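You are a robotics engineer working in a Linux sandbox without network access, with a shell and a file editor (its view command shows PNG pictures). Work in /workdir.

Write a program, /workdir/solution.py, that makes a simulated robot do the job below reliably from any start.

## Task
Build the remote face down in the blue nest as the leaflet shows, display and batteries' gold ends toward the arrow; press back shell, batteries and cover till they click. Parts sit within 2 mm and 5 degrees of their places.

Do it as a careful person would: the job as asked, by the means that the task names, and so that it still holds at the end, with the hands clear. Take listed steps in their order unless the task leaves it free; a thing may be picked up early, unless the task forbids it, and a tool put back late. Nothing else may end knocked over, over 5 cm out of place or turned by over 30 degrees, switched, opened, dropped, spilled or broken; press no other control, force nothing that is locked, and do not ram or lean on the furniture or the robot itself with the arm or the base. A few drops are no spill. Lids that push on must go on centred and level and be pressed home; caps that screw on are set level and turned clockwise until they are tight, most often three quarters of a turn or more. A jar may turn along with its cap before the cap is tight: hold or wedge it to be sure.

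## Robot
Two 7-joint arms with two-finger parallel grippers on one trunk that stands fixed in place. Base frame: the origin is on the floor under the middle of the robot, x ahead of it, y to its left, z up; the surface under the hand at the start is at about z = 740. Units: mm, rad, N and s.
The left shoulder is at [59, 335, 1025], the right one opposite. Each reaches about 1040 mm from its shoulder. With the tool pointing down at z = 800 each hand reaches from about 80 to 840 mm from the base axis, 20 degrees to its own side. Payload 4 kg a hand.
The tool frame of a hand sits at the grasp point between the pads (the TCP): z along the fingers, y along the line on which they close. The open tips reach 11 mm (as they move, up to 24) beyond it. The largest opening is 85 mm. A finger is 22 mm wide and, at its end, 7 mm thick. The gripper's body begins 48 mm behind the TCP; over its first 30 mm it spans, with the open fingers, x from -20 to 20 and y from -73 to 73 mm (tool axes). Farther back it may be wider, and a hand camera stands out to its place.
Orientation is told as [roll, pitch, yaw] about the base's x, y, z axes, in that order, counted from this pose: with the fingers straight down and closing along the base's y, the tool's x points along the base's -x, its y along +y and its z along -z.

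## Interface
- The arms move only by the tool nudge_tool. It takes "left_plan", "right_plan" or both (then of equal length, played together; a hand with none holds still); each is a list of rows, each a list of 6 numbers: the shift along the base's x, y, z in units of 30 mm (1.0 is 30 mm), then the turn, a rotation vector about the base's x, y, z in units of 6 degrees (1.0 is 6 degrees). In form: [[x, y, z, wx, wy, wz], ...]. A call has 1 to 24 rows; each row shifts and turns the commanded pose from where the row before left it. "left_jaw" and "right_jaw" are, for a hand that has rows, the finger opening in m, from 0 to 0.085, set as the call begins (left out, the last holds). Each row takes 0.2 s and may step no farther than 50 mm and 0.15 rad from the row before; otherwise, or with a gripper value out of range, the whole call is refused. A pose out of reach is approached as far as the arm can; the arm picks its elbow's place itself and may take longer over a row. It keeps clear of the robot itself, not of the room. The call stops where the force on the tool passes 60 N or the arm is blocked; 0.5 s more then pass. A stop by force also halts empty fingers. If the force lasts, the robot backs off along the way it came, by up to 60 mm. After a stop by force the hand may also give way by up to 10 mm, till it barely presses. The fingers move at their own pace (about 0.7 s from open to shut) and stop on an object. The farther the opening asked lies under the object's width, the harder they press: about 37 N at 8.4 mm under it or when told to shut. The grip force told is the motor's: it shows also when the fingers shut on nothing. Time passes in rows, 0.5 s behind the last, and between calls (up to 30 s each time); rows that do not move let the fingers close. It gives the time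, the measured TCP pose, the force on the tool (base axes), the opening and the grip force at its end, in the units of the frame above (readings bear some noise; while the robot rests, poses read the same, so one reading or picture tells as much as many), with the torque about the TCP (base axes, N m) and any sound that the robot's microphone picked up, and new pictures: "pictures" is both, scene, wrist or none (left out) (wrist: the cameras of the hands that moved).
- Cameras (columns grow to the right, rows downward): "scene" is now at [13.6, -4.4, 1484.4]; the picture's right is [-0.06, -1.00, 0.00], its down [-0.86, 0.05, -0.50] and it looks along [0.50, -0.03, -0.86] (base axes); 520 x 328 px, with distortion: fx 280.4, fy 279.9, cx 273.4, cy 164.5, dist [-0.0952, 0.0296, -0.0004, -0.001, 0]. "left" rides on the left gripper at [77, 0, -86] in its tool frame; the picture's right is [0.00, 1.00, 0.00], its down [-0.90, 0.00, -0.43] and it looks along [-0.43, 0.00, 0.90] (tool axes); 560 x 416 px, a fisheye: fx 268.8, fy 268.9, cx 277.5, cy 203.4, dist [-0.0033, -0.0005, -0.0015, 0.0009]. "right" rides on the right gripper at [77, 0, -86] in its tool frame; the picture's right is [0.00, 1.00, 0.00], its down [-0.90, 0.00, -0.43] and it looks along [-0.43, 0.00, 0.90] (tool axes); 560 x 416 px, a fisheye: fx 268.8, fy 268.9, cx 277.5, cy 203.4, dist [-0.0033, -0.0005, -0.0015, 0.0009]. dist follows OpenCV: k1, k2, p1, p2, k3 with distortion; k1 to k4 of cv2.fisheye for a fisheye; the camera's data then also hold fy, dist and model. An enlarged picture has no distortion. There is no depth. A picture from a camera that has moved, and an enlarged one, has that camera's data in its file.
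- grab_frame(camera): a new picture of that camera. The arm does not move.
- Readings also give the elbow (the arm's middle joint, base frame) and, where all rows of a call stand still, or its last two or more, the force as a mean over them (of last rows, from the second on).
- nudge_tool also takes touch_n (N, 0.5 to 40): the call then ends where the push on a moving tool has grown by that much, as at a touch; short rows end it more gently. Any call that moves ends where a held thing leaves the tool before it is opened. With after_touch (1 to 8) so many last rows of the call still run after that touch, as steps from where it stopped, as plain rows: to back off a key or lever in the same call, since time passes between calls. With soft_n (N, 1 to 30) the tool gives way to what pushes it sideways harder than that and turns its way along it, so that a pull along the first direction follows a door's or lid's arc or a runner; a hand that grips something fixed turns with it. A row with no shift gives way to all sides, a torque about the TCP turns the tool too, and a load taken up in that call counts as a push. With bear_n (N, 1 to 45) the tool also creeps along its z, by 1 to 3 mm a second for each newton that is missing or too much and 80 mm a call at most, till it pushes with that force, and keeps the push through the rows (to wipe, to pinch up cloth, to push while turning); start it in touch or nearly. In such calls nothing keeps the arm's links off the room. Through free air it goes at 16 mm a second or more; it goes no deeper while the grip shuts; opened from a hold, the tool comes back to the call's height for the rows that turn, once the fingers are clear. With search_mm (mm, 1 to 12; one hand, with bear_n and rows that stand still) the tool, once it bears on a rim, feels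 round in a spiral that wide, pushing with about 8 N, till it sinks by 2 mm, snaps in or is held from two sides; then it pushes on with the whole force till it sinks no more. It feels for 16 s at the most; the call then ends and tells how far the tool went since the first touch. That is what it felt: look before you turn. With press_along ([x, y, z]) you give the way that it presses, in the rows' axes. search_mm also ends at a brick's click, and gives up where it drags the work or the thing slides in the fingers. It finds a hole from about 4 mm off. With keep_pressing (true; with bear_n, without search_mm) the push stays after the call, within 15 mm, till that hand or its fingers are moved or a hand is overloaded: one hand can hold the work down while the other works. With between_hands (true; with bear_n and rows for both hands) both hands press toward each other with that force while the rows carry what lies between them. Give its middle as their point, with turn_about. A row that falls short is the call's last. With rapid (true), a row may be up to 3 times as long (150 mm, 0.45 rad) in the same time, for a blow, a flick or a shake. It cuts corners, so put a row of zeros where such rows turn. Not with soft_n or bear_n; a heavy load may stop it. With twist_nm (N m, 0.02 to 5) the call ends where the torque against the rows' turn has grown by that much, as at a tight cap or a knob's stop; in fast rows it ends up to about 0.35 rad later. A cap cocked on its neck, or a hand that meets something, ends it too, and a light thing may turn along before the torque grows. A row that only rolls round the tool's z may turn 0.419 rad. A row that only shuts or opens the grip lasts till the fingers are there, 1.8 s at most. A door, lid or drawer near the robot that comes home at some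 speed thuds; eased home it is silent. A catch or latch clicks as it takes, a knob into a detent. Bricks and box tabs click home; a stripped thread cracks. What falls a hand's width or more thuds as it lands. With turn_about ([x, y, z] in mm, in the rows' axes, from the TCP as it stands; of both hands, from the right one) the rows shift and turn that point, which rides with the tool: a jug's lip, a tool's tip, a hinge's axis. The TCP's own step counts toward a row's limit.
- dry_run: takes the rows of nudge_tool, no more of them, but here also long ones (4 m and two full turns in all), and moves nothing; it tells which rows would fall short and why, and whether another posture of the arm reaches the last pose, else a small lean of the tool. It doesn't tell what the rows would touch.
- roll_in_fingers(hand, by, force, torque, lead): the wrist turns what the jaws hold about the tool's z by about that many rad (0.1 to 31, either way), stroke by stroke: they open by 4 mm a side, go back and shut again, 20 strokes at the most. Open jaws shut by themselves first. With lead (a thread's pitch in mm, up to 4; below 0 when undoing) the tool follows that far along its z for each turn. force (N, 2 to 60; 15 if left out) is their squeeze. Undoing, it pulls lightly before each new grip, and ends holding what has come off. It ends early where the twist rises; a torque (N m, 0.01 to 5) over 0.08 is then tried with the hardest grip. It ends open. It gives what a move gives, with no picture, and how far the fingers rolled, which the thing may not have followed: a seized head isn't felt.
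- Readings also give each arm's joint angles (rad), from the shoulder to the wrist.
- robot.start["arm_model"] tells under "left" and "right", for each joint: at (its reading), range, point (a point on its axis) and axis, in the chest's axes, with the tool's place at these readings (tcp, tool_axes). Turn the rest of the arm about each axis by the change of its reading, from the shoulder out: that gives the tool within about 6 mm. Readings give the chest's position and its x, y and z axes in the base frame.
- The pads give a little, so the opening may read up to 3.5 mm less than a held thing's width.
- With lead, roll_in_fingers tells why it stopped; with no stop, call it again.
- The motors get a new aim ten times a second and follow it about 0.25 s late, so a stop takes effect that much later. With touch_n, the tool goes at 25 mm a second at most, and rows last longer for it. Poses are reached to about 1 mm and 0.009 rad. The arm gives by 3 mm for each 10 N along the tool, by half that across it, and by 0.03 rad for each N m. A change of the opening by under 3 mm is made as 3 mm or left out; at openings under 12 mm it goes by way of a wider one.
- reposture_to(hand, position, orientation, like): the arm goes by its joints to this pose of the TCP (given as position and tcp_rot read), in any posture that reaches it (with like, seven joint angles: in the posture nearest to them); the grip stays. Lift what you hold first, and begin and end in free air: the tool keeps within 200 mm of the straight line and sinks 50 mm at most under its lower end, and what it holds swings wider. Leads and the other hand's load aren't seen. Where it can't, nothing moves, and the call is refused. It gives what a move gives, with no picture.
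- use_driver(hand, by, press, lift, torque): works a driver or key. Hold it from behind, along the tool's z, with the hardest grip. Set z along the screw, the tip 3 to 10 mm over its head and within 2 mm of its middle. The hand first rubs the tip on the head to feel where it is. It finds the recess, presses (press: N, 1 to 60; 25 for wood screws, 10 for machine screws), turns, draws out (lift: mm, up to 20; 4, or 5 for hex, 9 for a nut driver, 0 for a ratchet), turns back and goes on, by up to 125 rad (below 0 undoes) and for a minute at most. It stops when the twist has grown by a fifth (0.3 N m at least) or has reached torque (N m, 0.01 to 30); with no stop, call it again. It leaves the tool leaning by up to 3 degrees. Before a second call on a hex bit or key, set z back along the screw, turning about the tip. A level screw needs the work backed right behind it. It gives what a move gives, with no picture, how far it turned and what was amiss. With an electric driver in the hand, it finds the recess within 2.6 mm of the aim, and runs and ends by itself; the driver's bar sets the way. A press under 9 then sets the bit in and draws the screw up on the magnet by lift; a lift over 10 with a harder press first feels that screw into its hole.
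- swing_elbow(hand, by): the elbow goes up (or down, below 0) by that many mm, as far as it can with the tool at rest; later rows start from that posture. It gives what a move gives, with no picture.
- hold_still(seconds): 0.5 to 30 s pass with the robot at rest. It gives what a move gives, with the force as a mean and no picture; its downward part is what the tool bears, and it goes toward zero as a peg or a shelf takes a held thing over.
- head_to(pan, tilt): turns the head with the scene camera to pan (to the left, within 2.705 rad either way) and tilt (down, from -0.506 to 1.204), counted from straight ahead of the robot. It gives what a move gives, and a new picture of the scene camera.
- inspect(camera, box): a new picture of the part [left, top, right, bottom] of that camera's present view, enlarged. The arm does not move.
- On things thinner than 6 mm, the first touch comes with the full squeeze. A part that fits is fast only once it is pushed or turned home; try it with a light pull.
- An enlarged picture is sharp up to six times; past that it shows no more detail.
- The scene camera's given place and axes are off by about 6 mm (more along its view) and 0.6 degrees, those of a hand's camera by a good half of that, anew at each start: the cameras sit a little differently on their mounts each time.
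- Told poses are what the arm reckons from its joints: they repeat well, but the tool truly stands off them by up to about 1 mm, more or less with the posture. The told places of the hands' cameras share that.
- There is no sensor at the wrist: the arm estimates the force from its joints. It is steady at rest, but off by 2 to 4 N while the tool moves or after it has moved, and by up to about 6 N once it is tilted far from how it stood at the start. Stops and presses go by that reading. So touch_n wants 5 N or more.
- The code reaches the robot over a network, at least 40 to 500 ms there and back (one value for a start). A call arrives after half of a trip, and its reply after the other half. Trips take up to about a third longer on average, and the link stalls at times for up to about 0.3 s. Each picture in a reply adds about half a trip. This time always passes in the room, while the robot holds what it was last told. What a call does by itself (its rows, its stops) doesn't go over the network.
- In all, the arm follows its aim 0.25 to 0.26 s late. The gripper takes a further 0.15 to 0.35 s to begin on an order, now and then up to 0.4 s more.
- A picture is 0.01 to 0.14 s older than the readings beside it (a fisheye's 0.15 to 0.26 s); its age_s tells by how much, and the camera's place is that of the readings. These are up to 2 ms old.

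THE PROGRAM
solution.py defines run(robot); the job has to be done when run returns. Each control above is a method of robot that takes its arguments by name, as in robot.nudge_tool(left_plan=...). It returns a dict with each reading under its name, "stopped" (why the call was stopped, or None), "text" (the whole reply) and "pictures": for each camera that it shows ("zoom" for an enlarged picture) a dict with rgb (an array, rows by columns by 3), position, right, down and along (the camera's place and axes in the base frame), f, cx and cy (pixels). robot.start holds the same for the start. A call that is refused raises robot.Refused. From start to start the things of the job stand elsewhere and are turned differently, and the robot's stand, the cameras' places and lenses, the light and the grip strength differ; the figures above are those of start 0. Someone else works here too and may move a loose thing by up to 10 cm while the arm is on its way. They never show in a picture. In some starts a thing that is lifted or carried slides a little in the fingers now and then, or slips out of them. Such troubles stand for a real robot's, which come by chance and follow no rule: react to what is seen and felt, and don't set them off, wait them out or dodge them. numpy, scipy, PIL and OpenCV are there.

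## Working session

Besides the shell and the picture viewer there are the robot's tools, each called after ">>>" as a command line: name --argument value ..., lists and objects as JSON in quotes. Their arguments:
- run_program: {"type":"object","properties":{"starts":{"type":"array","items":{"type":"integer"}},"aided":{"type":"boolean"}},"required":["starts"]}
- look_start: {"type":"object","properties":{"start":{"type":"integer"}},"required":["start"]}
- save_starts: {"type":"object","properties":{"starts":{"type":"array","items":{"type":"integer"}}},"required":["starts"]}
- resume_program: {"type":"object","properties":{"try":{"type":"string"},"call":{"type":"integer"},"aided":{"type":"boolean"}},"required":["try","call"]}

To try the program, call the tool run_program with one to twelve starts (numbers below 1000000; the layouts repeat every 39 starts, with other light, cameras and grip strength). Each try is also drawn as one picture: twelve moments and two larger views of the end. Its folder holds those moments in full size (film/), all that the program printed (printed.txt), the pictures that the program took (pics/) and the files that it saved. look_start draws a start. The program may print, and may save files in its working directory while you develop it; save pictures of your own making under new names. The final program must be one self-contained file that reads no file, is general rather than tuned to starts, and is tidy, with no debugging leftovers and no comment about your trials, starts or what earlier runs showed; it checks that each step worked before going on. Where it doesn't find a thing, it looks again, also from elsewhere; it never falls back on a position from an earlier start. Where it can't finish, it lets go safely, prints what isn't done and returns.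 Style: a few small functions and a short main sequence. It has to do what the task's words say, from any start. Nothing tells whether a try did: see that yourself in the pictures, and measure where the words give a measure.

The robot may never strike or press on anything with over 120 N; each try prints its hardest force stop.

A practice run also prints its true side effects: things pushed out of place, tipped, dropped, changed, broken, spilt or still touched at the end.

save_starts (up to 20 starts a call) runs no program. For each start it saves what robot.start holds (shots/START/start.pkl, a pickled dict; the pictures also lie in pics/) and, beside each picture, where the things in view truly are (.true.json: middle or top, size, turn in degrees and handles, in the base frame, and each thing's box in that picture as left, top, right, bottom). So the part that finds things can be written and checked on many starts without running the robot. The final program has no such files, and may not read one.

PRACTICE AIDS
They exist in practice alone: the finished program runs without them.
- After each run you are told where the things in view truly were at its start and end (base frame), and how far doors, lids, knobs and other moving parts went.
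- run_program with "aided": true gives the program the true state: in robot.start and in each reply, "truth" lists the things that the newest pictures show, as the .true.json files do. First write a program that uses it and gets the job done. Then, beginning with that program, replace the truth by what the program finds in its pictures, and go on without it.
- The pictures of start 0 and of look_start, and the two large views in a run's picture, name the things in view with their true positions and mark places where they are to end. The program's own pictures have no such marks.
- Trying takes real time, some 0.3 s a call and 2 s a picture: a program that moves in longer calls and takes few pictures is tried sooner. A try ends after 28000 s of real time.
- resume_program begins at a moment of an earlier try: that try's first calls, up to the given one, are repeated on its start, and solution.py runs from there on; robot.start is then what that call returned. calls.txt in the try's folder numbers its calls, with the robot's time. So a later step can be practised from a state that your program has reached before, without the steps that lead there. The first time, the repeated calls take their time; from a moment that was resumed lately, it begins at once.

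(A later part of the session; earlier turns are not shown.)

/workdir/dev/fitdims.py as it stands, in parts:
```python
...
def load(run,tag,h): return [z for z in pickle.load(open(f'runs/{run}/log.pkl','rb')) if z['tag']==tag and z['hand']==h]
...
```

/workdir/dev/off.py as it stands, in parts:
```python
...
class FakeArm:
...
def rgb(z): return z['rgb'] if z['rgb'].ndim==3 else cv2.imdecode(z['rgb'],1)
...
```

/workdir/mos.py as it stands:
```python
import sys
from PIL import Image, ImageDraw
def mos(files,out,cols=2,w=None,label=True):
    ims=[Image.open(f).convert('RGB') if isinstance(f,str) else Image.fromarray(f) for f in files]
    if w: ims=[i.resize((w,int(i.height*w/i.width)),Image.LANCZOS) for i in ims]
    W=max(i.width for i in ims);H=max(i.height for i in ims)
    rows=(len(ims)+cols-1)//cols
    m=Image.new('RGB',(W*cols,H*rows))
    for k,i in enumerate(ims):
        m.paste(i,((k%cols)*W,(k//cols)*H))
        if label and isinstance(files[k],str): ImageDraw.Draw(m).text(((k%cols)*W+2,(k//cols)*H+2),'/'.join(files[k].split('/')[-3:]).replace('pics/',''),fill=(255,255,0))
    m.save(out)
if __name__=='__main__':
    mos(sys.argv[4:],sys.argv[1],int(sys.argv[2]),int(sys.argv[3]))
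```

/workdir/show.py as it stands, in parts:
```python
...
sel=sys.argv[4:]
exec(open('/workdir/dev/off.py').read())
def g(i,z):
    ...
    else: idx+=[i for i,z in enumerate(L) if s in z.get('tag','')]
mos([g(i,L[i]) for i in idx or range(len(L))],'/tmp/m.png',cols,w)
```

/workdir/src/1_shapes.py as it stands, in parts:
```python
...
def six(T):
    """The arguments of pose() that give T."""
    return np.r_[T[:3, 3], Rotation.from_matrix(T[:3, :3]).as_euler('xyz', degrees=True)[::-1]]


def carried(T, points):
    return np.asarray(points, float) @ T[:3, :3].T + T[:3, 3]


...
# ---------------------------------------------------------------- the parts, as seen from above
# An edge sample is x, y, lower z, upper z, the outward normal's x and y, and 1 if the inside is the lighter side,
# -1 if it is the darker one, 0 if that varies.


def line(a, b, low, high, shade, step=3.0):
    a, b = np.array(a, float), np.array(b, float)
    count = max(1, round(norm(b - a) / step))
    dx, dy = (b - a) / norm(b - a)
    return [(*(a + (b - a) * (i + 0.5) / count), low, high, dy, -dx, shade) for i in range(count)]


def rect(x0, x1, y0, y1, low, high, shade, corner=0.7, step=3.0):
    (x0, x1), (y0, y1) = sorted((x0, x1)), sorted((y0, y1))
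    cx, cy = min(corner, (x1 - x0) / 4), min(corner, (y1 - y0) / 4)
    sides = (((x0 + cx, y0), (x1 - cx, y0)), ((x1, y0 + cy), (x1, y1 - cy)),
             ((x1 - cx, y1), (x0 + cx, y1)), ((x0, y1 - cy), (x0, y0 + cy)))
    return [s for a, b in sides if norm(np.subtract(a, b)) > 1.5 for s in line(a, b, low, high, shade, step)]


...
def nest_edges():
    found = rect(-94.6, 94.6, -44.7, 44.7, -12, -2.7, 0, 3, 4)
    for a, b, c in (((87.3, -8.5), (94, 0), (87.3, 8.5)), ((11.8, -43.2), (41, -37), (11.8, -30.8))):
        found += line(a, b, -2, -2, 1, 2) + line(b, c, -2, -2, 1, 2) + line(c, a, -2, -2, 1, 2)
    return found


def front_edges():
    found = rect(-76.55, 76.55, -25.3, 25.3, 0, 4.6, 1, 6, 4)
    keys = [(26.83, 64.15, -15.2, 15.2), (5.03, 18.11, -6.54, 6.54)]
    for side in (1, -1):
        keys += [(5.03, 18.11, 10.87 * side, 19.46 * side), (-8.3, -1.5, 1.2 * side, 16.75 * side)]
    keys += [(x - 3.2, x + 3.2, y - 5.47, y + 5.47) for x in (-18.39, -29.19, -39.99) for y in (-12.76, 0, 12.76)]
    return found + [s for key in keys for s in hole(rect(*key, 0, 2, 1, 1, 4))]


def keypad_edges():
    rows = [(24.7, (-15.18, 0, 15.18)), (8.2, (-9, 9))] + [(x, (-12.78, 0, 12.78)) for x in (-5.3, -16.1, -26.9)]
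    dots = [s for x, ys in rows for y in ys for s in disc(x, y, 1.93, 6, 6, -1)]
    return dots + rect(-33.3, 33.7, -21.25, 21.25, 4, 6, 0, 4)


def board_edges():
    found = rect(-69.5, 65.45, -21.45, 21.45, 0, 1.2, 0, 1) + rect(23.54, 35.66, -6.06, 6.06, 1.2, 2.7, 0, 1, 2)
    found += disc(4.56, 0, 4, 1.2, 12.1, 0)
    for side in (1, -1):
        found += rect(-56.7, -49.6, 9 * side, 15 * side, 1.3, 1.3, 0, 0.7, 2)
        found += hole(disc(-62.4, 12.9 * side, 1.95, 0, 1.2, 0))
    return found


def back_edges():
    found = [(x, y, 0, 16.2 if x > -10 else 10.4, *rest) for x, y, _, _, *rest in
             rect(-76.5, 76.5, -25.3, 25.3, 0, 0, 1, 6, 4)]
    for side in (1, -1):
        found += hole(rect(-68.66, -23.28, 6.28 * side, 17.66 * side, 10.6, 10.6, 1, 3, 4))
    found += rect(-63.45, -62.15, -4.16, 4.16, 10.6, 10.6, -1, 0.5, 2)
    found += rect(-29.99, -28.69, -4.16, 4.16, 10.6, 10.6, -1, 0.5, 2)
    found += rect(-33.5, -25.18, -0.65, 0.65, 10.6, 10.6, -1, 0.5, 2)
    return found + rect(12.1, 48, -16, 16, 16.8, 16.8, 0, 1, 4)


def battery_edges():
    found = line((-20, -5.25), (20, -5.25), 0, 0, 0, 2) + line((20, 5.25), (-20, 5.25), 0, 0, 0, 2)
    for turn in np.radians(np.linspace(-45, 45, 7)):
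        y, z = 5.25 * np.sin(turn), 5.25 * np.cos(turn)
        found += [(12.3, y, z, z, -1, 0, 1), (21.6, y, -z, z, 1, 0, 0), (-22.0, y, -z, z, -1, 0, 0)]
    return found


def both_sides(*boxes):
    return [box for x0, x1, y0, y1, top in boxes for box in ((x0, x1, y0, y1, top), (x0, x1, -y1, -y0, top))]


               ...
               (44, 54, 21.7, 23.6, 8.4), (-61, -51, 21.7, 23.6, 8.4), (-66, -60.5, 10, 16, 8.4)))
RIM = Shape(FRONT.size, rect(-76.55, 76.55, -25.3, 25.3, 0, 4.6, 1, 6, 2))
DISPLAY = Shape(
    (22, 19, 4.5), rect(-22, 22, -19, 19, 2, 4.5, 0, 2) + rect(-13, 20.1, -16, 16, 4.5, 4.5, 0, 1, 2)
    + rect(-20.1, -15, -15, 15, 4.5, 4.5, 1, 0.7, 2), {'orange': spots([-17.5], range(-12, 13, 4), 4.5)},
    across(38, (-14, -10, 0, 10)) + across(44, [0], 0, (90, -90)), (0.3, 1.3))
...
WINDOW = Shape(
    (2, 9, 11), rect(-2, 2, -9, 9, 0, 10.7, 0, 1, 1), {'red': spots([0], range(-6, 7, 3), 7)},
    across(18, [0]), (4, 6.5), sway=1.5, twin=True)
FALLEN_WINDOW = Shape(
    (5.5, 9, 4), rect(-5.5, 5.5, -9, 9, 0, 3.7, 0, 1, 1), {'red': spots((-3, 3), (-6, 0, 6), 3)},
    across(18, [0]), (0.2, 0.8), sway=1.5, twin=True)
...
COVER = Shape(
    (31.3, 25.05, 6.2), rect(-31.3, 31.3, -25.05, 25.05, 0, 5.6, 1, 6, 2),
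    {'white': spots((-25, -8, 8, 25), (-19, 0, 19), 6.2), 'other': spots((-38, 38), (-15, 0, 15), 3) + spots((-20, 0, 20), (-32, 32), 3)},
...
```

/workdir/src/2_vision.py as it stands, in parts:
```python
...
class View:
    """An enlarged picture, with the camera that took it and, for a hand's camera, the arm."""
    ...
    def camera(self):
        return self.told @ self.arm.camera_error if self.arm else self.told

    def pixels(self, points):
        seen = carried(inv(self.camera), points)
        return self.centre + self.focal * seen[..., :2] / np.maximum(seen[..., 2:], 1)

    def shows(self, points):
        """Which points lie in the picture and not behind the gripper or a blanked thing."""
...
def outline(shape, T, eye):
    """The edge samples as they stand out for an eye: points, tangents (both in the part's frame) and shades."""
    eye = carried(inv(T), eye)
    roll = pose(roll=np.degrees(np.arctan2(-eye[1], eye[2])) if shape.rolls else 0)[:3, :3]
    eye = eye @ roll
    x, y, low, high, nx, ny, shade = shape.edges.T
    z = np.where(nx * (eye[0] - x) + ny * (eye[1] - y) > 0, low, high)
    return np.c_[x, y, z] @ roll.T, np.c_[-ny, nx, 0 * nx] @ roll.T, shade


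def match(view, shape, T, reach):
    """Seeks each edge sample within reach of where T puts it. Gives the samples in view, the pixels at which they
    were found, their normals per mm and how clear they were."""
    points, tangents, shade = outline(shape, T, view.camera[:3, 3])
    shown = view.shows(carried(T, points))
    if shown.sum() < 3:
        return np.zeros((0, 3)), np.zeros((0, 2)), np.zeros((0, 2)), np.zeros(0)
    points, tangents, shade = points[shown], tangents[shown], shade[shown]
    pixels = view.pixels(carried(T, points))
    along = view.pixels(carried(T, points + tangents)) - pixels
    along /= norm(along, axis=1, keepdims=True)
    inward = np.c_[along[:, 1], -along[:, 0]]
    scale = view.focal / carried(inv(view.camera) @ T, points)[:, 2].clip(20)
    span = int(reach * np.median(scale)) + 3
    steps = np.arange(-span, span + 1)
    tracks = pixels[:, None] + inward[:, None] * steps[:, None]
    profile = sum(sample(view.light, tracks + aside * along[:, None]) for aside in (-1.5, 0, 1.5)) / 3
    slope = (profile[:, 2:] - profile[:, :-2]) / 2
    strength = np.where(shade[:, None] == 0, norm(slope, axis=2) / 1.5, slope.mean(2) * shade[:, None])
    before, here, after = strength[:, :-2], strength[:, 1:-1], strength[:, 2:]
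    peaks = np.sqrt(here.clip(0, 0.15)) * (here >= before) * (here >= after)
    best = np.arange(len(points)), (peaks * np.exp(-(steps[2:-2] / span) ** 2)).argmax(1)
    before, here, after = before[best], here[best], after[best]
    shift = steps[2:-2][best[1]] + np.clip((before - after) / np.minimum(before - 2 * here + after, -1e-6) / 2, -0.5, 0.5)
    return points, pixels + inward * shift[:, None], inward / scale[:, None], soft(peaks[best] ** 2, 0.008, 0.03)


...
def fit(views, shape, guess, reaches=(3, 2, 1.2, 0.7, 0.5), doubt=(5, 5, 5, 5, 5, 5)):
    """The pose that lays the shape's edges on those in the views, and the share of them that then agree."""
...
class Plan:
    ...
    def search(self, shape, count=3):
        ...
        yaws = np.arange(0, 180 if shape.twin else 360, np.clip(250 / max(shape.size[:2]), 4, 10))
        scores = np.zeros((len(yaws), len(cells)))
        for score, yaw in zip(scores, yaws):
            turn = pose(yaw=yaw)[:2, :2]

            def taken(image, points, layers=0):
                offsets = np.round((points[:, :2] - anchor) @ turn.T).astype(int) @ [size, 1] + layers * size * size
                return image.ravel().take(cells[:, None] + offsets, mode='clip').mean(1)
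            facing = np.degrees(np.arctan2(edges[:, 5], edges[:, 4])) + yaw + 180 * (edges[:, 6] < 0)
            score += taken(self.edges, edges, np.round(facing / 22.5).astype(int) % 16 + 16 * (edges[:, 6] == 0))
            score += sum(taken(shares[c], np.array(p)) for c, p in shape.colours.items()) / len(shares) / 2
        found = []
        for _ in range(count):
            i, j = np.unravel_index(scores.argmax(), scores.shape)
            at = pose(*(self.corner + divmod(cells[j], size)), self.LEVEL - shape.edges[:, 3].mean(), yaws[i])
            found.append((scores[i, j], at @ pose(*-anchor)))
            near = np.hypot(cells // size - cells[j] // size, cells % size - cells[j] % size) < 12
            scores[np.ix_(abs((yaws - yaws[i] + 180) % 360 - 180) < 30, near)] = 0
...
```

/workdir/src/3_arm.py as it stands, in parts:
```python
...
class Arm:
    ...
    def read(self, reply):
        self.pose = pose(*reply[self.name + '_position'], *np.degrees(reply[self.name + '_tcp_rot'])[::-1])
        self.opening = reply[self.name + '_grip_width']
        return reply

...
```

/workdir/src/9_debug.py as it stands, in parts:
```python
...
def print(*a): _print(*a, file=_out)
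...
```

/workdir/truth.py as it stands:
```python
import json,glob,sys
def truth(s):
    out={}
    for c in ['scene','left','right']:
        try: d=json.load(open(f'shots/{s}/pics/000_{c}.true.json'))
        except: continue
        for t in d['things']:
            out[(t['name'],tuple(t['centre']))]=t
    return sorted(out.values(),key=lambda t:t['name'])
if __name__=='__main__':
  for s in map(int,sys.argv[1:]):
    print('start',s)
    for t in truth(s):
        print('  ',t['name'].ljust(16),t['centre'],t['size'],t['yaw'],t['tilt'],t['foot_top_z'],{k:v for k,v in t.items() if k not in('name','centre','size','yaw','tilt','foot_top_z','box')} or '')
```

```bash
cd /workdir && wc runs/024_start30/dbg.txt && head -c 14000 runs/024_start30/dbg.txt
```

```text
  304  5323 29737 runs/024_start30/dbg.txt
take_stock  
  survey  
  measure_nest  
nest [624.96  59.34 752.    -0.22   0.     0.  ] [array([ 2.23,  4.56,  7.9 , -0.18, -0.15, -0.12]), array([-1.63, -1.45, -4.64,  0.3 , -0.02, -0.31])]
    front shell FRONT [-145.5  189.4   -8.7 -121.8    1.2    2.3]
    display DISPLAY [ 48.1 214.5  -0.6   0.2  -1.2   0.2]
    keypad KEYPAD [-168.5  -40.   -10.9  144.     0.     3.2]
    infrared window WINDOW [   0.2 -286.3   -9.8  160.1    0.4    0.1]
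    circuit board BOARD [-10.3 371.2  -6.4 102.    5.2   1.6]
    back shell BACK [   0.8 -135.2   -7.5    0.1    0.4   -0.6]
    first battery BATTERY [ -47.9 -290.7    4.3   -0.3   -0.8    0. ]
    second battery BATTERY [ -47.6 -215.7    4.8    0.2   -0.4   -0.1]
    battery cover COVER [-121.6 -223.    -8.5  113.9   -0.3  -10.1]
locate front shell 
      fit check FRONT [18, 19] q0.83 [-145.6  190.3  -10.  -121.8    1.     1.6] d [-0.7 -0.7 -1.2  0.1 -0.2 -0.8]
      => front shell FRONT [-145.6  190.3  -10.  -121.8    1.     1.6] 
pick front shell ('left', array([ 0. , -0. , 21.3,  0. ,  0. , -0. ]), 50.6, np.float64(-0.2))
      fit pick FRONT [20] q0.88 [-145.6  190.1  -10.1 -121.8    1.     1.6] d [ 0.2  0.2 -0.1 -0.   0.   0. ]
      mv l t141 [-146.3  189.9   11.  -121.7    1.     1.6] miss [ 0.  -0.2  0.5] F [-0.6, 1.0, 2.3] w 56.4 0.0  
      mv l t143 [-146.5  189.8   10.9 -121.7    1.     1.6] miss  F [-0.7, 0.7, 2.4] w 50.4 17.2  
insert  
      mv l t152 [-64.2  41.   72.4  52.2   0.4   0.5] miss [-64.4  41.3  25.4] F [0.0, 1.1, 0.1] w 47.3 0.0 stopped in row 5 (left hand): the held thing left the tool; the commanded pose is now the  
Trying again: the left arm did not get through: stopped in row 5 (left hand): the held thing left the tool; the commanded pose is now the measured one
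locate front shell 
      fit check FRONT [21, 22] q0.25 [-56.6  39.8   1.   56.    8.1  -6.9] d [ 4.2 -7.1  7.   3.6  8.1 -6.9]
      fit check FRONT [21, 22] q0.88 [-67.   47.3   3.2  55.9   1.2  -4.2] d [ 0.   0.  -0.   0.  -0.  -0.1]
      fit check FRONT [21, 22] q0.38 [ -62.1   57.3    0.6 -124.    -1.5    3.3] d [-0.  -0.2 -0.2  0.1 -0.1 -0.1]
      fit check FRONT [21, 22] q0.31 [  -1.  -139.6   -5.7  179.2   -2.1   -2.8] d [-0.  -0.5  0.4  0.5  0.3  0. ]
      fit drift NEST [21, 22] q0.85 [-0.1  0.3 -0.2  0.1 -0.  -0. ] d [-0.1  0.3 -0.2  0.1 -0.  -0. ]
      => front shell FRONT [-66.9  47.1   3.5  55.8   1.3  -4.2] 
pick front shell ('left', array([-0. ,  0. , 21.3,  0. ,  0. , -0. ]), 50.6, np.float64(-0.1))
      fit pick FRONT [23] q0.97 [-66.9  47.2   3.3  55.8   1.3  -4.2] d [ 0.1  0.1 -0.1  0.   0.1 -0. ]
      mv l t174 [-67.9  48.3  24.3  55.7   1.4  -4.2] miss [-0.  -0.2  0.4] F [1.5, 1.3, 0.7] w 57.2 0.1  
      mv l t176 [-67.9  48.3  24.3  55.7   1.4  -4.2] miss  F [1.5, 1.4, 0.8] w 50.4 17.4  
insert  
      fit measure_grip FRONT [24] q0.89 [ 0.6  0.4 25.5  0.2 -0.8  0.1] d [ 0.4  0.3 -0.2  0.  -0.6 -0. ]
      fit measure_grip FRONT [24] q0.89 [ 0.7  0.4 25.4  0.2 -0.9 -0. ] d [ 0.4  0.3 -0.3  0.  -0.7 -0.1]
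      fit drift NEST [24] q0.50 [ 0.   0.4 -0.3  0.1  0.   0. ] d [ 0.   0.4 -0.3  0.1  0.   0. ]
      fit measure_grip FRONT [25] q0.91 [-0.   0.4 10.   0.2  0.2  0.1] d [ 0.2 -0.  -0.1 -0.  -0.1 -0. ]
      fit measure_grip FRONT [25] q0.92 [ 0.   0.4 10.   0.2  0.2  0.1] d [ 0.2 -0.  -0.2 -0.  -0.  -0. ]
      fit drift NEST [25] q0.42 [ 0.1  0.3 -0.4  0.  -0.  -0. ] d [ 0.1  0.3 -0.4  0.  -0.  -0. ]
      mv l t187 [-0.1  0.4 21.2 -0.3  0.4  0.2] miss [0.3 0.3 3.2] F [-2.0, 0.0, 1.2] w 50.4 17.6 stopped in row 6 (left hand): the force on the tool changed by as much as was asked; the c 
      mv l t189 [-0.6  0.5 21.1 -0.3  0.4  0.1] miss  F [-1.6, 0.3, 0.9] w 55.6 0.1  
locate front shell 
      fit check FRONT [26, 27] q0.95 [-0.1 -0.  -0.1 -0.2 -0.1  0.1] d [-0.2 -0.3  0.3 -0.2 -0.1  0.1]
      fit drift NEST [26, 27] q0.89 [ 0.2 -0.  -0.1  0.1  0.  -0. ] d [ 0.2 -0.  -0.1  0.1  0.  -0. ]
      => front shell FRONT [-0.3  0.   0.  -0.3 -0.2  0.1] off [-0.3  0.   0.  -0.3 -0.2  0.1]
locate display 
      fit check DISPLAY [28, 29] q0.87 [ 48.7 215.5   0.1   0.1  -0.3  -0. ] d [ 0.6  1.   0.6 -0.1  0.9 -0.2]
      => display DISPLAY [ 48.7 215.5   0.1   0.1  -0.3  -0. ] 
pick display ('left', array([ 0. , -0. , 22.4, 90. ,  0. ,  0. ]), 44, np.float64(-0.3))
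      fit pick DISPLAY [30] q0.89 [ 48.  215.5   0.1   0.1  -0.3  -0. ] d [-0.7 -0.   0.  -0.   0.   0. ]
      mv l t209 [ 48.2 215.2  21.8  90.1  -0.1  -0.3] miss [ 0.3 -0.2  0. ] F [0.5, -0.1, -0.9] w 50.4 0.0  
      mv l t211 [ 48.2 215.5  21.6  90.1   0.4  -0.3] miss  F [-0.1, 0.1, -1.0] w 44.5 17.8  
insert  
      fit measure_grip DISPLAY [31] q0.89 [44.5  0.3 26.3 -0.6 -0.7  0.2] d [-0.9  0.5  0.9 -0.3 -0.4  0.1]
      fit measure_grip DISPLAY [31] q0.89 [44.5 -0.1 26.9 -0.6 -0.6 -0.3] d [-0.9  0.1  1.5 -0.2 -0.3 -0.4]
      fit drift NEST [31] q0.88 [ 0.2  0.5  0.1  0.1 -0.  -0. ] d [ 0.2  0.5  0.1  0.1 -0.  -0. ]
      fit measure_grip DISPLAY [32] q0.88 [45.3 -0.3 11.4 -0.1 -0.2  0. ] d [ 0.1 -0.5 -0.   0.   0.  -0.1]
      fit measure_grip DISPLAY [32] q0.87 [45.3 -0.4 11.6 -0.1 -0.1 -0.2] d [ 0.1 -0.6  0.1  0.   0.1 -0.3]
      fit drift NEST [32] q0.87 [ 0.2  0.5 -0.3  0.   0.  -0.1] d [ 0.2  0.5 -0.3  0.   0.  -0.1]
      mv l t220 [47.3  0.5 26.4 90.2  0.3  0.5] miss [1.  0.2 9.1] F [-1.8, 1.2, 1.4] w 44.5 17.2 stopped in row 5 (left hand): the force on the tool changed by as much as was asked; the c 
      mv l t222 [47.3  0.5 26.4 90.2  0.3  0.5] miss  F [-1.4, 1.2, 0.2] w 49.7 0.2  
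locate display 
      fit check DISPLAY [33, 34] q0.85 [44.5  0.2  0.8  0.4  0.   0.2] d [-0.9 -0.1  1.1  0.6 -0.   0.2]
      fit drift NEST [33, 34] q0.96 [-0.   0.2 -0.1  0.1 -0.1 -0. ] d [-0.   0.2 -0.1  0.1 -0.1 -0. ]
      fit drift NEST [33, 34] q0.96 [-0.   0.2 -0.1  0.1 -0.1 -0. ] d [-0.   0.2 -0.1  0.1 -0.1 -0. ]
      fit follow_shell RIM [33, 34] q0.81 [ 0.1  0.2 -0.  -0.2 -0.1 -0. ] d [ 0.4 -0.1  0.1  0.  -0.   0. ]
      => display DISPLAY [44.5 -0.1  0.8  0.3  0.1  0.2] off [-1.1  0.2  0.8  0.6  0.1  0.2]
locate keypad 
      fit check KEYPAD [35, 36] q1.00 [-168.6  -39.7  -11.7  144.1    0.2   -0. ] d [ 0.3 -0.2 -0.8  0.1  0.2 -3.2]
      => keypad KEYPAD [-168.6  -39.7  -11.7  144.1    0.2   -0. ] 
pick keypad ('left', array([-0.,  0., 23., -0.,  0., -0.]), 42.5, np.float64(-0.0))
      fit pick KEYPAD [37] q0.97 [-168.4  -39.8  -11.8  144.1    0.2   -0. ] d [-0.2 -0.  -0.   0.   0.  -0. ]
      mv l t243 [-168.6  -40.    10.   144.5    0.2   -0.3] miss [-0.2 -0.2 -0.5] F [0.7, 0.2, 0.8] w 48.4 0.1  
      mv l t245 [-168.6  -40.    10.4  144.5    0.2   -0.3] miss  F [0.9, 0.0, 1.0] w 41.1 7.8  
insert  
      fit measure_grip KEYPAD [38] q0.85 [-11.7   0.3  23.5   0.3  -0.5  -0.1] d [ 1.2  0.2 -1.1  0.5 -0.5  0. ]
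      fit measure_grip KEYPAD [38] q0.92 [-10.6   0.2  22.    0.2  -1.5  -0.2] d [ 2.2  0.1 -2.5  0.5 -1.4 -0.1]
      fit drift NEST [38] q0.90 [ 0.   0.2 -0.2  0.1 -0.1  0. ] d [ 0.   0.2 -0.2  0.1 -0.1  0. ]
      fit measure_grip KEYPAD [39] q0.88 [-12.6  -0.2   8.9  -0.3  -0.4  -0.1] d [ 0.4  0.  -0.3 -0.1 -0.4 -0. ]
      fit measure_grip KEYPAD [39] q0.92 [-11.9  -0.3   7.9  -0.4  -1.2  -0.3] d [ 1.1 -0.  -1.4 -0.2 -1.2 -0.2]
      fit drift NEST [39] q0.48 [ 0.1  0.3 -0.3  0.  -0.   0. ] d [ 0.1  0.3 -0.3  0.  -0.   0. ]
      mv l t258 [-13.5   0.5  26.6  -0.4   0.9   0.1] miss [0.6 0.3 7.8] F [0.2, 0.7, 1.7] w 41.1 7.4 stopped in row 5 (left hand): the force on the tool changed by as much as was asked; the c 
      mv l t260 [-13.5   0.5  26.5  -0.4   0.9   0.1] miss  F [0.3, 0.4, 0.7] w 47.6 0.1  
locate keypad 
      fit check KEYPAD [40, 41] q0.88 [-12.6  -0.2  -0.9   0.2  -0.4  -0.6] d [ 0.2 -0.5  0.9  0.4 -0.3 -0.7]
      fit drift NEST [40, 41] q0.85 [ 0.2  0.1 -0.2  0.1  0.  -0. ] d [ 0.2  0.1 -0.2  0.1  0.  -0. ]
      fit drift NEST [40, 41] q0.85 [ 0.2  0.1 -0.2  0.1  0.  -0. ] d [ 0.2  0.1 -0.2  0.1  0.  -0. ]
      fit follow_shell RIM [40, 41] q1.00 [ 0.7 -0.2 -0.3  0.1 -0.  -0. ] d [ 0.3 -0.2 -0.1  0.2 -0.   0. ]
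      => keypad KEYPAD [-12.8  -0.3  -0.6   0.1  -0.4  -0.6] off [-0.2  0.   0.9  0.2 -0.4 -0.6]
locate infrared window 
      fit check WINDOW [42, 43] q0.88 [  -1.1 -286.5  -11.   160.5   -0.7    0.1] d [ 1.2  0.6 -1.2  0.5 -1.  -0. ]
      fit check WINDOW [42, 43] q0.84 [  -1.1 -286.5  -10.8  -19.4    0.5   -0.3] d [-0.6 -1.5 -1.9 -1.   1.   0. ]
      fit check FALLEN_WINDOW [42, 43] q0.60 [   3.2 -286.2   -2.4  160.9    0.5    0.1] d [-0.   0.   0.   0.   0.3  0. ]
      fit check FALLEN_WINDOW [42, 43] q0.49 [  -3.9 -282.9  -12.7  157.4   -0.1   -0.1] d [ 2.   0.7 -0.7 16.3 -0.1 -0. ]
      => infrared window WINDOW [  -1.1 -286.5  -11.   160.5   -0.7    0.1] 
pick infrared window ('right', array([-0.8,  0. , 29.5,  0. , 12. ,  0. ]), 18, np.float64(0.2))
      fit pick WINDOW [44] q0.99 [  -1.1 -284.9  -11.   160.8   -0.7    0.1] d [ 0.5 -1.5  0.   0.2  0.   0. ]
      mv r t289 [  -0.2 -285.2   17.8  160.7   11.3    0. ] miss [-0.1 -0.  -0.1] F [-0.3, 2.0, 0.0] w 23.7 0.0  
      mv r t291 [  -0.2 -285.1   17.8  160.7   11.4   -0.1] miss  F [-0.4, 2.0, 0.0] w 17.9 17.7  
insert  
      fit measure_grip WINDOW [45] q1.00 [  72.9   -0.1   28.  -179.9    2.4    0.1] d [-0.5 -0.1  0.1 -0.   2.4  0. ]
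      fit measure_grip WINDOW [45] q1.00 [  72.8    0.    26.9 -179.7    7.7    0.1] d [-0.5 -0.2 -1.1  0.2  7.7 -0. ]
      fit drift NEST [45] q0.48 [-0.1  0.7  0.1  0.  -0.  -0. ] d [-0.1  0.7  0.1  0.  -0.  -0. ]
      fit measure_grip WINDOW [46] q1.00 [  71.6    0.3   12.6 -179.9   -1.8    0.2] d [ 0.8  0.1 -0.1  0.  -1.9 -0. ]
      fit measure_grip WINDOW [46] q1.00 [  70.7    0.2   10.9 -179.9   -2.5    0.2] d [ 1.7  0.2 -1.8  0.  -2.5 -0.1]
      fit drift NEST [46] q0.46 [-0.   0.6 -0.1 -0.   0.  -0. ] d [-0.   0.6 -0.1 -0.   0.  -0. ]
      mv r t301 [  74.4    0.2   30.  -180.    11.6   -0.1] miss [0.6 0.1 2.3] F [2.0, 0.8, 1.8] w 17.9 17.4  
      mv r t304 [  74.3    0.3   28.1 -180.    11.6   -0.1] miss  F [2.8, 2.0, -0.1] w 23.7 0.1  
locate infrared window 
      fit check WINDOW [47, 48] q0.60 [ 73.   -0.4  -4.1 179.6   0.5  -0.3] d [-0.3  0.6 -6.  -0.3  0.5 -0.3]
      fit check FALLEN_WINDOW [47, 48] q0.90 [69.1 -0.5  4.5  0.7  1.  -0.4] d [-0.   0.   0.2 -0.2  0.5 -0.1]
      fit check WINDOW [47, 48] q0.62 [65.5 -0.4  6.1 -0.2 -0.8  0.1] d [ 0.   0.  -0.1  0.  -0.3  0.1]
      fit check WINDOW [47, 48] q0.55 [ 66.2   0.4 -12.4  -0.7  -0.5   0.2] d [ 0.   0.  -0.1  0.1 -0.2  0.1]
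      fit drift NEST [47, 48] q0.98 [-0.1 -0.1 -0.1 -0.1 -0.1 -0.1] d [-0.1 -0.1 -0.1 -0.1 -0.1 -0.1]
      fit drift NEST [47, 48] q0.98 [-0.1 -0.1 -0.1 -0.1 -0.1 -0.1] d [-0.1 -0.1 -0.1 -0.1 -0.1 -0.1]
      fit follow_shell RIM [47, 48] q0.79 [-0.2 -0.4 -0.3 -0.2 -0.1 -0.1] d [-0.5 -0.  -0.2 -0.   0.  -0. ]
      => infrared window FALLEN_WINDOW [69.2 -0.3  4.6  0.8  1.1 -0.3] off [-3.   0.1  2.6  0.8  1.1 -0.3]
set_aside infrared window 
  pick infrared window ('left', array([-0. , -0. , 25.1,  0. ,  0. ,  0. ]), 18, np.float64(6.5))
      fit pick FALLEN_WINDOW [49] q0.97 [69.5  0.   4.6  0.8  1.1 -0.3] d [ 0.3  0.3 -0.  -0.   0.  -0. ]
      mv l t327 [70.5  0.4 28.6  0.9  1.2 -0.3] miss [ 0.6  0.2 -0.4] F [-0.4, 1.0, 1.1] w 24.4 0.1  
      mv l t330 [70.5  0.3 29.   0.4  1.1 -0.4] miss  F [-0.8, 1.1, 1.1] w 17.9 17.9  
      mv l t337 [-169.7  -60.4   13.5   -0.    -0.1   -0.2] miss [-0.6 -0.4  4.1] F [0.2, 1.1, 0.9] w 17.9 17.5 stopped in row 13 (left hand): the force on the tool changed by as much as was asked; the  
      mv l t339 [-169.1  -60.1   13.8   -0.    -0.1   -0.2] miss  F [0.4, 1.8, 0.4] w 23.1 0.0  
locate infrared window 
      fit check FALLEN_WINDOW [50, 51] q0.77 [-168.6  -60.3  -12.9   -0.1   -0.9    0.1] d [ 1.1 -0.3 -0.9 -0.3 -0.9  0.1]
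      fit check FALLEN_WINDOW [50, 51] q0.79 [-168.5  -60.3  -12.9  179.5    2.1   -0.1] d [-0.   0.  -0.1  0.3  1.1 -0.1]
      fit check WINDOW [50, 51] q0.72 [-166.4  -61.5  -15.2 -179.9    0.6    0.1] d [ 0.1  0.   0.2  1.3  0.1 -0. ]
      fit check WINDOW [50, 51] q0.62 [-172.   -58.8    3.5   89.5   -2.5   -0.2] d [ 0.  -1.2  0.1 -0.  -0.5 -0.1]
      fit check WINDOW [50, 51] q0.68 [-173.2  -58.   -13.3  158.7    1.8   -0.2] d [-0.6  0.3 -0.5 -4.7  0.8  0. ]
      => infrared window FALLEN_WINDOW [-168.5  -60.3  -12.9  179.5    2.1   -0.1] 
set_aside infrared window 
  pick infrared window ('right', array([  0.8,  -0. ,  26.4,  -0. , -12. ,   0. ]), 18, np.float64(11.1))
      fit pick FALLEN_WINDOW [52] q1.00 [-170.3  -60.4  -13.   179.4    2.1   -0.1] d [ 1.8  0.1  0.  -0.1 -0.   0. ]
      mv r t363 [-171.6  -59.8   13.2  179.4  -10.    -0.1] miss [0.4 0.6 0.5] F [1.0, 1.1, 2.4] w 23.7 0.5  
      mv r t365 [-171.8  -60.4   13.5  179.4   -9.9   -0.5] miss  F [0.5, 1.5, 2.3] w 17.9 17.4  
      mv r t377 [-168.5  -59.7   13.7    0.   -12.1   -0.2] miss [0.7 0.2 2.2] F [-0.6, -0.7, 1.3] w 17.9 17.9 stopped in row 13 (right hand): the force on the tool changed by as much as was asked; the 
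      mv r t379 [-168.4  -59.7   13.7    0.   -12.1   -0.2] miss  F [-0.6, -0.4, 0.8] w 23.1 0.0  
locate infrared window 
      fit check FALLEN_WINDOW [53, 54] q0.90 [-169.3  -59.7  -13.1   -0.6   -0.7    0.1] d [ 0.5  0.2 -1.1 -0.8 -0.7  0.1]
      fit check FALLEN_WINDOW [53, 54] q0.89 [-169.3  -59.7  -13.   179.7    1.5    0.1] d [-0.1  0.1 -0.4  0.5  0.7 -0.1]
      fit check WINDOW [53, 54] q0.88 [-166.2  -59.9  -19.3   -0.4    0.2   -0.5] d [ 0.7 -0.7 -2.5 -0.1 -0.1 -0.3]
      fit check WINDOW [53, 54] q0.73 [-172.4  -58.9  -13.   169.3    0.2    0.1] d [-0.9 -3.2 -0.8  0.4 -0.5  0.2]
      => infrared window FALLEN_WINDOW [-169.3  -59.7  -13.1   -0.6   -0.7    0.1] 
pick infrared window ('left', array([-0.8,  0. , 26.6,  0. , 12. ,  0. ]), 18, np.float64(17.9))
      fit pick FALLEN_WINDOW [55] q1.00 [-169.1  -59.5  -13.1   -0.3   -0.7    0.1] d [ 0.1  0.2 -0.   0.2  0.  -0. ]
      mv l t399 [-170.1  -59.8   13.6   -0.2   11.3    0.2] miss [ 0.1 -0.2  0.8] F [1.4, 1.5, 2.6] w 23.9 0.1
```

```bash
cd /workdir && cat > crop.py <<'E'
"""crop.py RUN cols width mm idx... : crops round the last best non-nest fit, raw and with overlay"""
import sys,pickle
exec(open('/workdir/dev/off.py').read())
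L=pickle.load(open(f'runs/{sys.argv[1]}/log.pkl','rb')); mm=float(sys.argv[4]); w=int(sys.argv[3]); out=[]
for i in map(int,sys.argv[5:]):
    z=dict(L[i]); z['rgb']=rgb(z); a=FakeArm(); a.camera_error=z['cal']; a.opening=z['jaw']; a.pose=z['H']; v=View(z,a)
    who,n,T,q,g=max([f for f in z['fits'] if f[1] not in('NEST','RIM')],key=lambda f:f[3])
    c=v.pixels(T[:3,3]); r=mm/2*v.focal/carried(inv(v.camera),T[:3,3])[2]; k=w/2/r
    M=np.float32([[k,0,w/2-k*c[0]],[0,k,w/2-k*c[1]]])
    im=cv2.warpAffine(np.clip((z['rgb']/np.percentile(z['rgb'],99.5))**.7*245,0,255).astype(np.uint8),M,(w,w),flags=cv2.INTER_CUBIC)
    P=carried(T,outline(globals()[n],T,v.camera[:3,3])[0])
    for u in (v.pixels(P[v.shows(P)])-c)*k+w/2: cv2.circle(im,(int(u[0]*16),int(u[1]*16)),16,(0,255,255),-1,cv2.LINE_AA,4)
    cv2.putText(im,f"{i} {n}",(4,20),0,0.6,(255,255,0),2); out.append(im)
mos(out,'/tmp/m.png',int(sys.argv[2]),w)
E
python crop.py 024_start30 4 380 40 42 43 44 45 46 47 50 52
```

```text
(no output)
```

View /tmp/m.png

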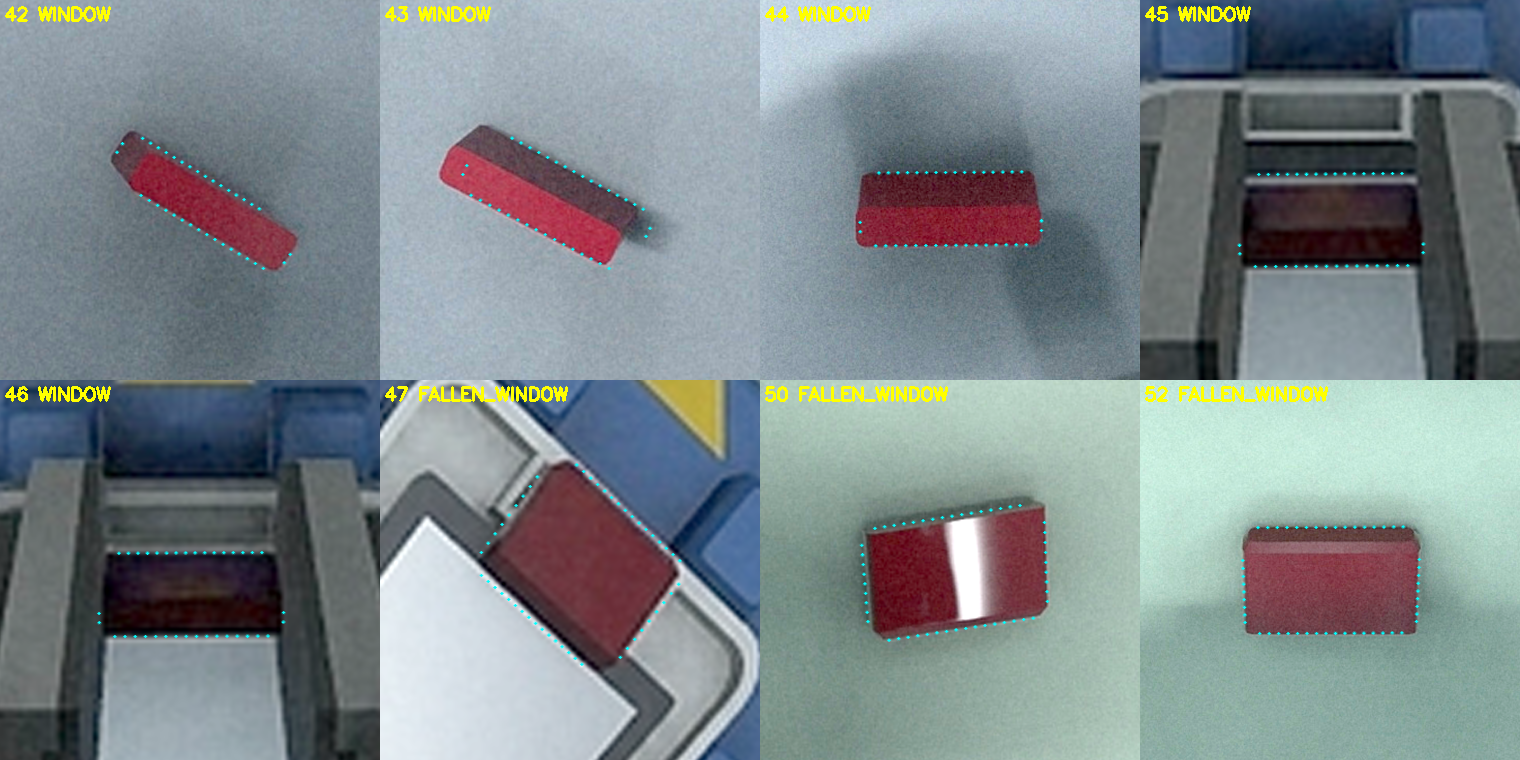

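```bash
cd /workdir && python - <<'E'
s=open('src/1_shapes.py').read()
s=s.replace('''# An edge sample is x, y, lower z, upper z, the outward normal's x and y, and 1 if the inside is the lighter side,
# -1 if it is the darker one, 0 if that varies.
''','''# An edge sample is x, y, lower z, upper z, the outward normal's x and y, and how the inside differs from the outside.
ANY, LIGHT, DARK, RED, GREEN, GOLD = range(6)
CONTRASTS = np.array([(0, 0, 0), (1, 1, 1), (-1, -1, -1), (3, -3, 0), (-3, 3, 0), (1.5, 1.5, -3)]) / 3
''')
import re
rep=[("rect(-94.6, 94.6, -44.7, 44.7, -12, -2.7, 0, 3, 4)","rect(-94.6, 94.6, -44.7, 44.7, -12, -2.7, ANY, 3, 4)"),
("line(a, b, -2, -2, 1, 2) + line(b, c, -2, -2, 1, 2) + line(c, a, -2, -2, 1, 2)","line(a, b, -2, -2, GOLD, 2) + line(b, c, -2, -2, GOLD, 2) + line(c, a, -2, -2, GOLD, 2)"),
("25.3, 0, 4.6, 1, 6, 4)","25.3, 0, 4.6, LIGHT, 6, 4)"),("rect(*key, 0, 2, 1, 1, 4)","rect(*key, 0, 2, LIGHT, 1, 4)"),
("1.93, 6, 6, -1)","1.93, 6, 6, DARK)"),("21.25, 4, 6, 0, 4)","21.25, 4, 6, ANY, 4)"),
("21.45, 0, 1.2, 0, 1)","21.45, 0, 1.2, ANY, 1)"),("6.06, 1.2, 2.7, 0, 1, 2)","6.06, 1.2, 2.7, ANY, 1, 2)"),("4, 1.2, 12.1, 0)","4, 1.2, 12.1, ANY)"),
("1.3, 1.3, 0, 0.7, 2)","1.3, 1.3, ANY, 0.7, 2)"),("1.95, 0, 1.2, 0)","1.95, 0, 1.2, ANY)"),
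("25.3, 0, 0, 1, 6, 4)","25.3, 0, 0, LIGHT, 6, 4)"),("10.6, 10.6, 1, 3, 4)","10.6, 10.6, LIGHT, 3, 4)"),("10.6, 10.6, -1, 0.5, 2)","10.6, 10.6, DARK, 0.5, 2)"),
("16.8, 16.8, 0, 1, 4)","16.8, 16.8, ANY, 1, 4)"),("25.3, 0, 4.6, 1, 6, 2)","25.3, 0, 4.6, LIGHT, 6, 2)"),
("19, 2, 4.5, 0, 2)","19, 2, 4.5, ANY, 2)"),("16, 4.5, 4.5, 0, 1, 2)","16, 4.5, 4.5, ANY, 1, 2)"),("15, 4.5, 4.5, 1, 0.7, 2)","15, 4.5, 4.5, RED, 0.7, 2)"),
("rect(-2, 2, -9, 9, 0, 10.7, 0, 1, 1)","rect(-2, 2, -9, 9, 0, 11, RED, 1, 1.5)[:0] + window_edges(2, 11)"),
("rect(-5.5, 5.5, -9, 9, 0, 3.7, 0, 1, 1)","window_edges(5.5, 4, 0.3)"),("25.05, 0, 5.6, 1, 6, 2)","25.05, 0, 5.6, LIGHT, 6, 2)")]
for a,b in rep:
    assert a in s,a
    s=s.replace(a,b)
s=s.replace("rect(-2, 2, -9, 9, 0, 11, RED, 1, 1.5)[:0] + ","")
a=s.index('def battery_edges'); b=s.index('def both_sides')
s=s[:a]+'''def window_edges(half, height, bevel=0.0):
    found = []
    for side in (1, -1):
        found += line((half * side, -8 * side), (half * side, 8 * side), 0, height, RED, 1.5)
        found += line(((half - 1) * side, 9 * side), ((1 - half) * side, 9 * side), bevel, height - bevel, RED, half / 8)
    return found


def battery_edges():
    found = []
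    for a, b, shade in ((-20, -8, GREEN), (7, 11, GREEN), (13.5, 20.5, GOLD)):
        found += line((a, -5.25), (b, -5.25), 0, 0, shade, 1.2) + line((b, 5.25), (a, 5.25), 0, 0, shade, 1.2)
    for turn in np.radians(np.linspace(-45, 45, 7)):
        y, z = 5.25 * np.sin(turn), 5.25 * np.cos(turn)
        found += [(12.3, y, z, z, -1, 0, GOLD), (21.6, y, -z, z, 1, 0, GOLD), (-22.0, y, -z, z, -1, 0, ANY)]
    return found


'''+s[b:]
open('src/1_shapes.py','w').write(s)
s=open('src/2_vision.py').read()
s=s.replace("strength = np.where(shade[:, None] == 0, norm(slope, axis=2) / 1.5, slope.mean(2) * shade[:, None])",
"strength = np.where(shade[:, None] == ANY, norm(slope, axis=2) / 1.5, (slope * CONTRASTS[shade, None]).sum(2))")
s=s.replace("np.c_[-ny, nx, 0 * nx] @ roll.T, shade\n","np.c_[-ny, nx, 0 * nx] @ roll.T, shade.astype(int)\n")
s=s.replace("180 * (edges[:, 6] < 0)","180 * (edges[:, 6] == DARK)").replace("16 * (edges[:, 6] == 0))","16 * ~np.isin(edges[:, 6], (LIGHT, DARK)))")
open('src/2_vision.py','w').write(s)
E
cat > refit.py <<'E'
"""refit.py RUN idx,idx.. SHAPE : refit with the present source, store as fits in /tmp/run for crop.py"""
import sys,pickle,os
exec(open('/workdir/dev/off.py').read())
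L=pickle.load(open(f'runs/{sys.argv[1]}/log.pkl','rb'))
def V(i):
    z=dict(L[i]); z['rgb']=rgb(z); a=FakeArm(); a.camera_error=z['cal']; a.opening=z['jaw']; a.pose=z['H']; return View(z,a)
for spec in sys.argv[2:]:
    idx=[int(i) for i in spec.split(',')]; W=[V(i) for i in idx]
    who,n,T,q,g=max([f for f in L[idx[0]]['fits'] if f[1] not in('NEST','RIM')],key=lambda f:f[3]); sh=globals()[n]
    T2,q2=fit(W,sh,g,(4,3,2,1.2,.7,.5),(5,5,5,8,sh.sway,sh.sway))
    print(idx,n,six(T),round(q,2),'->',six(T2),round(q2,2))
    for i in idx: L[i]['fits']=[(who,n,T2,q2,g)]
os.makedirs('runs/tmp',exist_ok=True); pickle.dump(L,open('runs/tmp/log.pkl','wb'))
E
python refit.py 024_start30 42,43 44 45 46 47,48 50,51 53,54 38 39 && python crop.py tmp 4 380 40 42 43 44 45 46 47 50 53
```

```text
[42, 43] WINDOW [ 622.74 -227.16  741.04  160.33   -0.66    0.11] 0.88 -> [ 624.07 -226.08  744.33  161.05    0.65    0.38] 0.84
[44] WINDOW [ 622.75 -225.56  741.05  160.55   -0.65    0.11] 0.99 -> [ 623.56 -225.58  743.12  160.95   -1.3     0.12] 1.0
[45] WINDOW [ 697.79   59.08  778.87 -179.96    7.67    0.11] 1.0 -> [ 694.99   59.04  774.95 -178.76   -1.89    0.08] 1.0
[46] WINDOW [696.61  59.33 764.56 179.93  -1.85   0.23] 1.0 -> [ 692.65   58.88  755.18 -178.09   -0.5     0.25] 0.72
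[47, 48] FALLEN_WINDOW [694.11  58.58 756.55   0.48   1.02  -0.38] 0.9 -> [694.34  58.54 755.51   0.51   0.71  -0.53] 0.61
[50, 51] FALLEN_WINDOW [456.2   -0.3  739.08 179.26   2.13  -0.14] 0.79 -> [456.16  -0.29 738.89 179.6    1.77  -0.02] 0.65
[53, 54] FALLEN_WINDOW [455.47   0.25 738.94  -0.8   -0.67   0.14] 0.9 -> [455.34   0.37 738.98  -0.22  -0.52   0.04] 0.67
[38] KEYPAD [614.32  59.57 774.03   0.02  -1.46  -0.19] 0.92 -> [614.33  59.57 774.02   0.03  -1.45  -0.17] 0.92
[39] KEYPAD [613.09  59.11 759.91  -0.61  -1.16  -0.3 ] 0.92 -> [613.09  59.1  759.91  -0.62  -1.15  -0.33] 0.92
```

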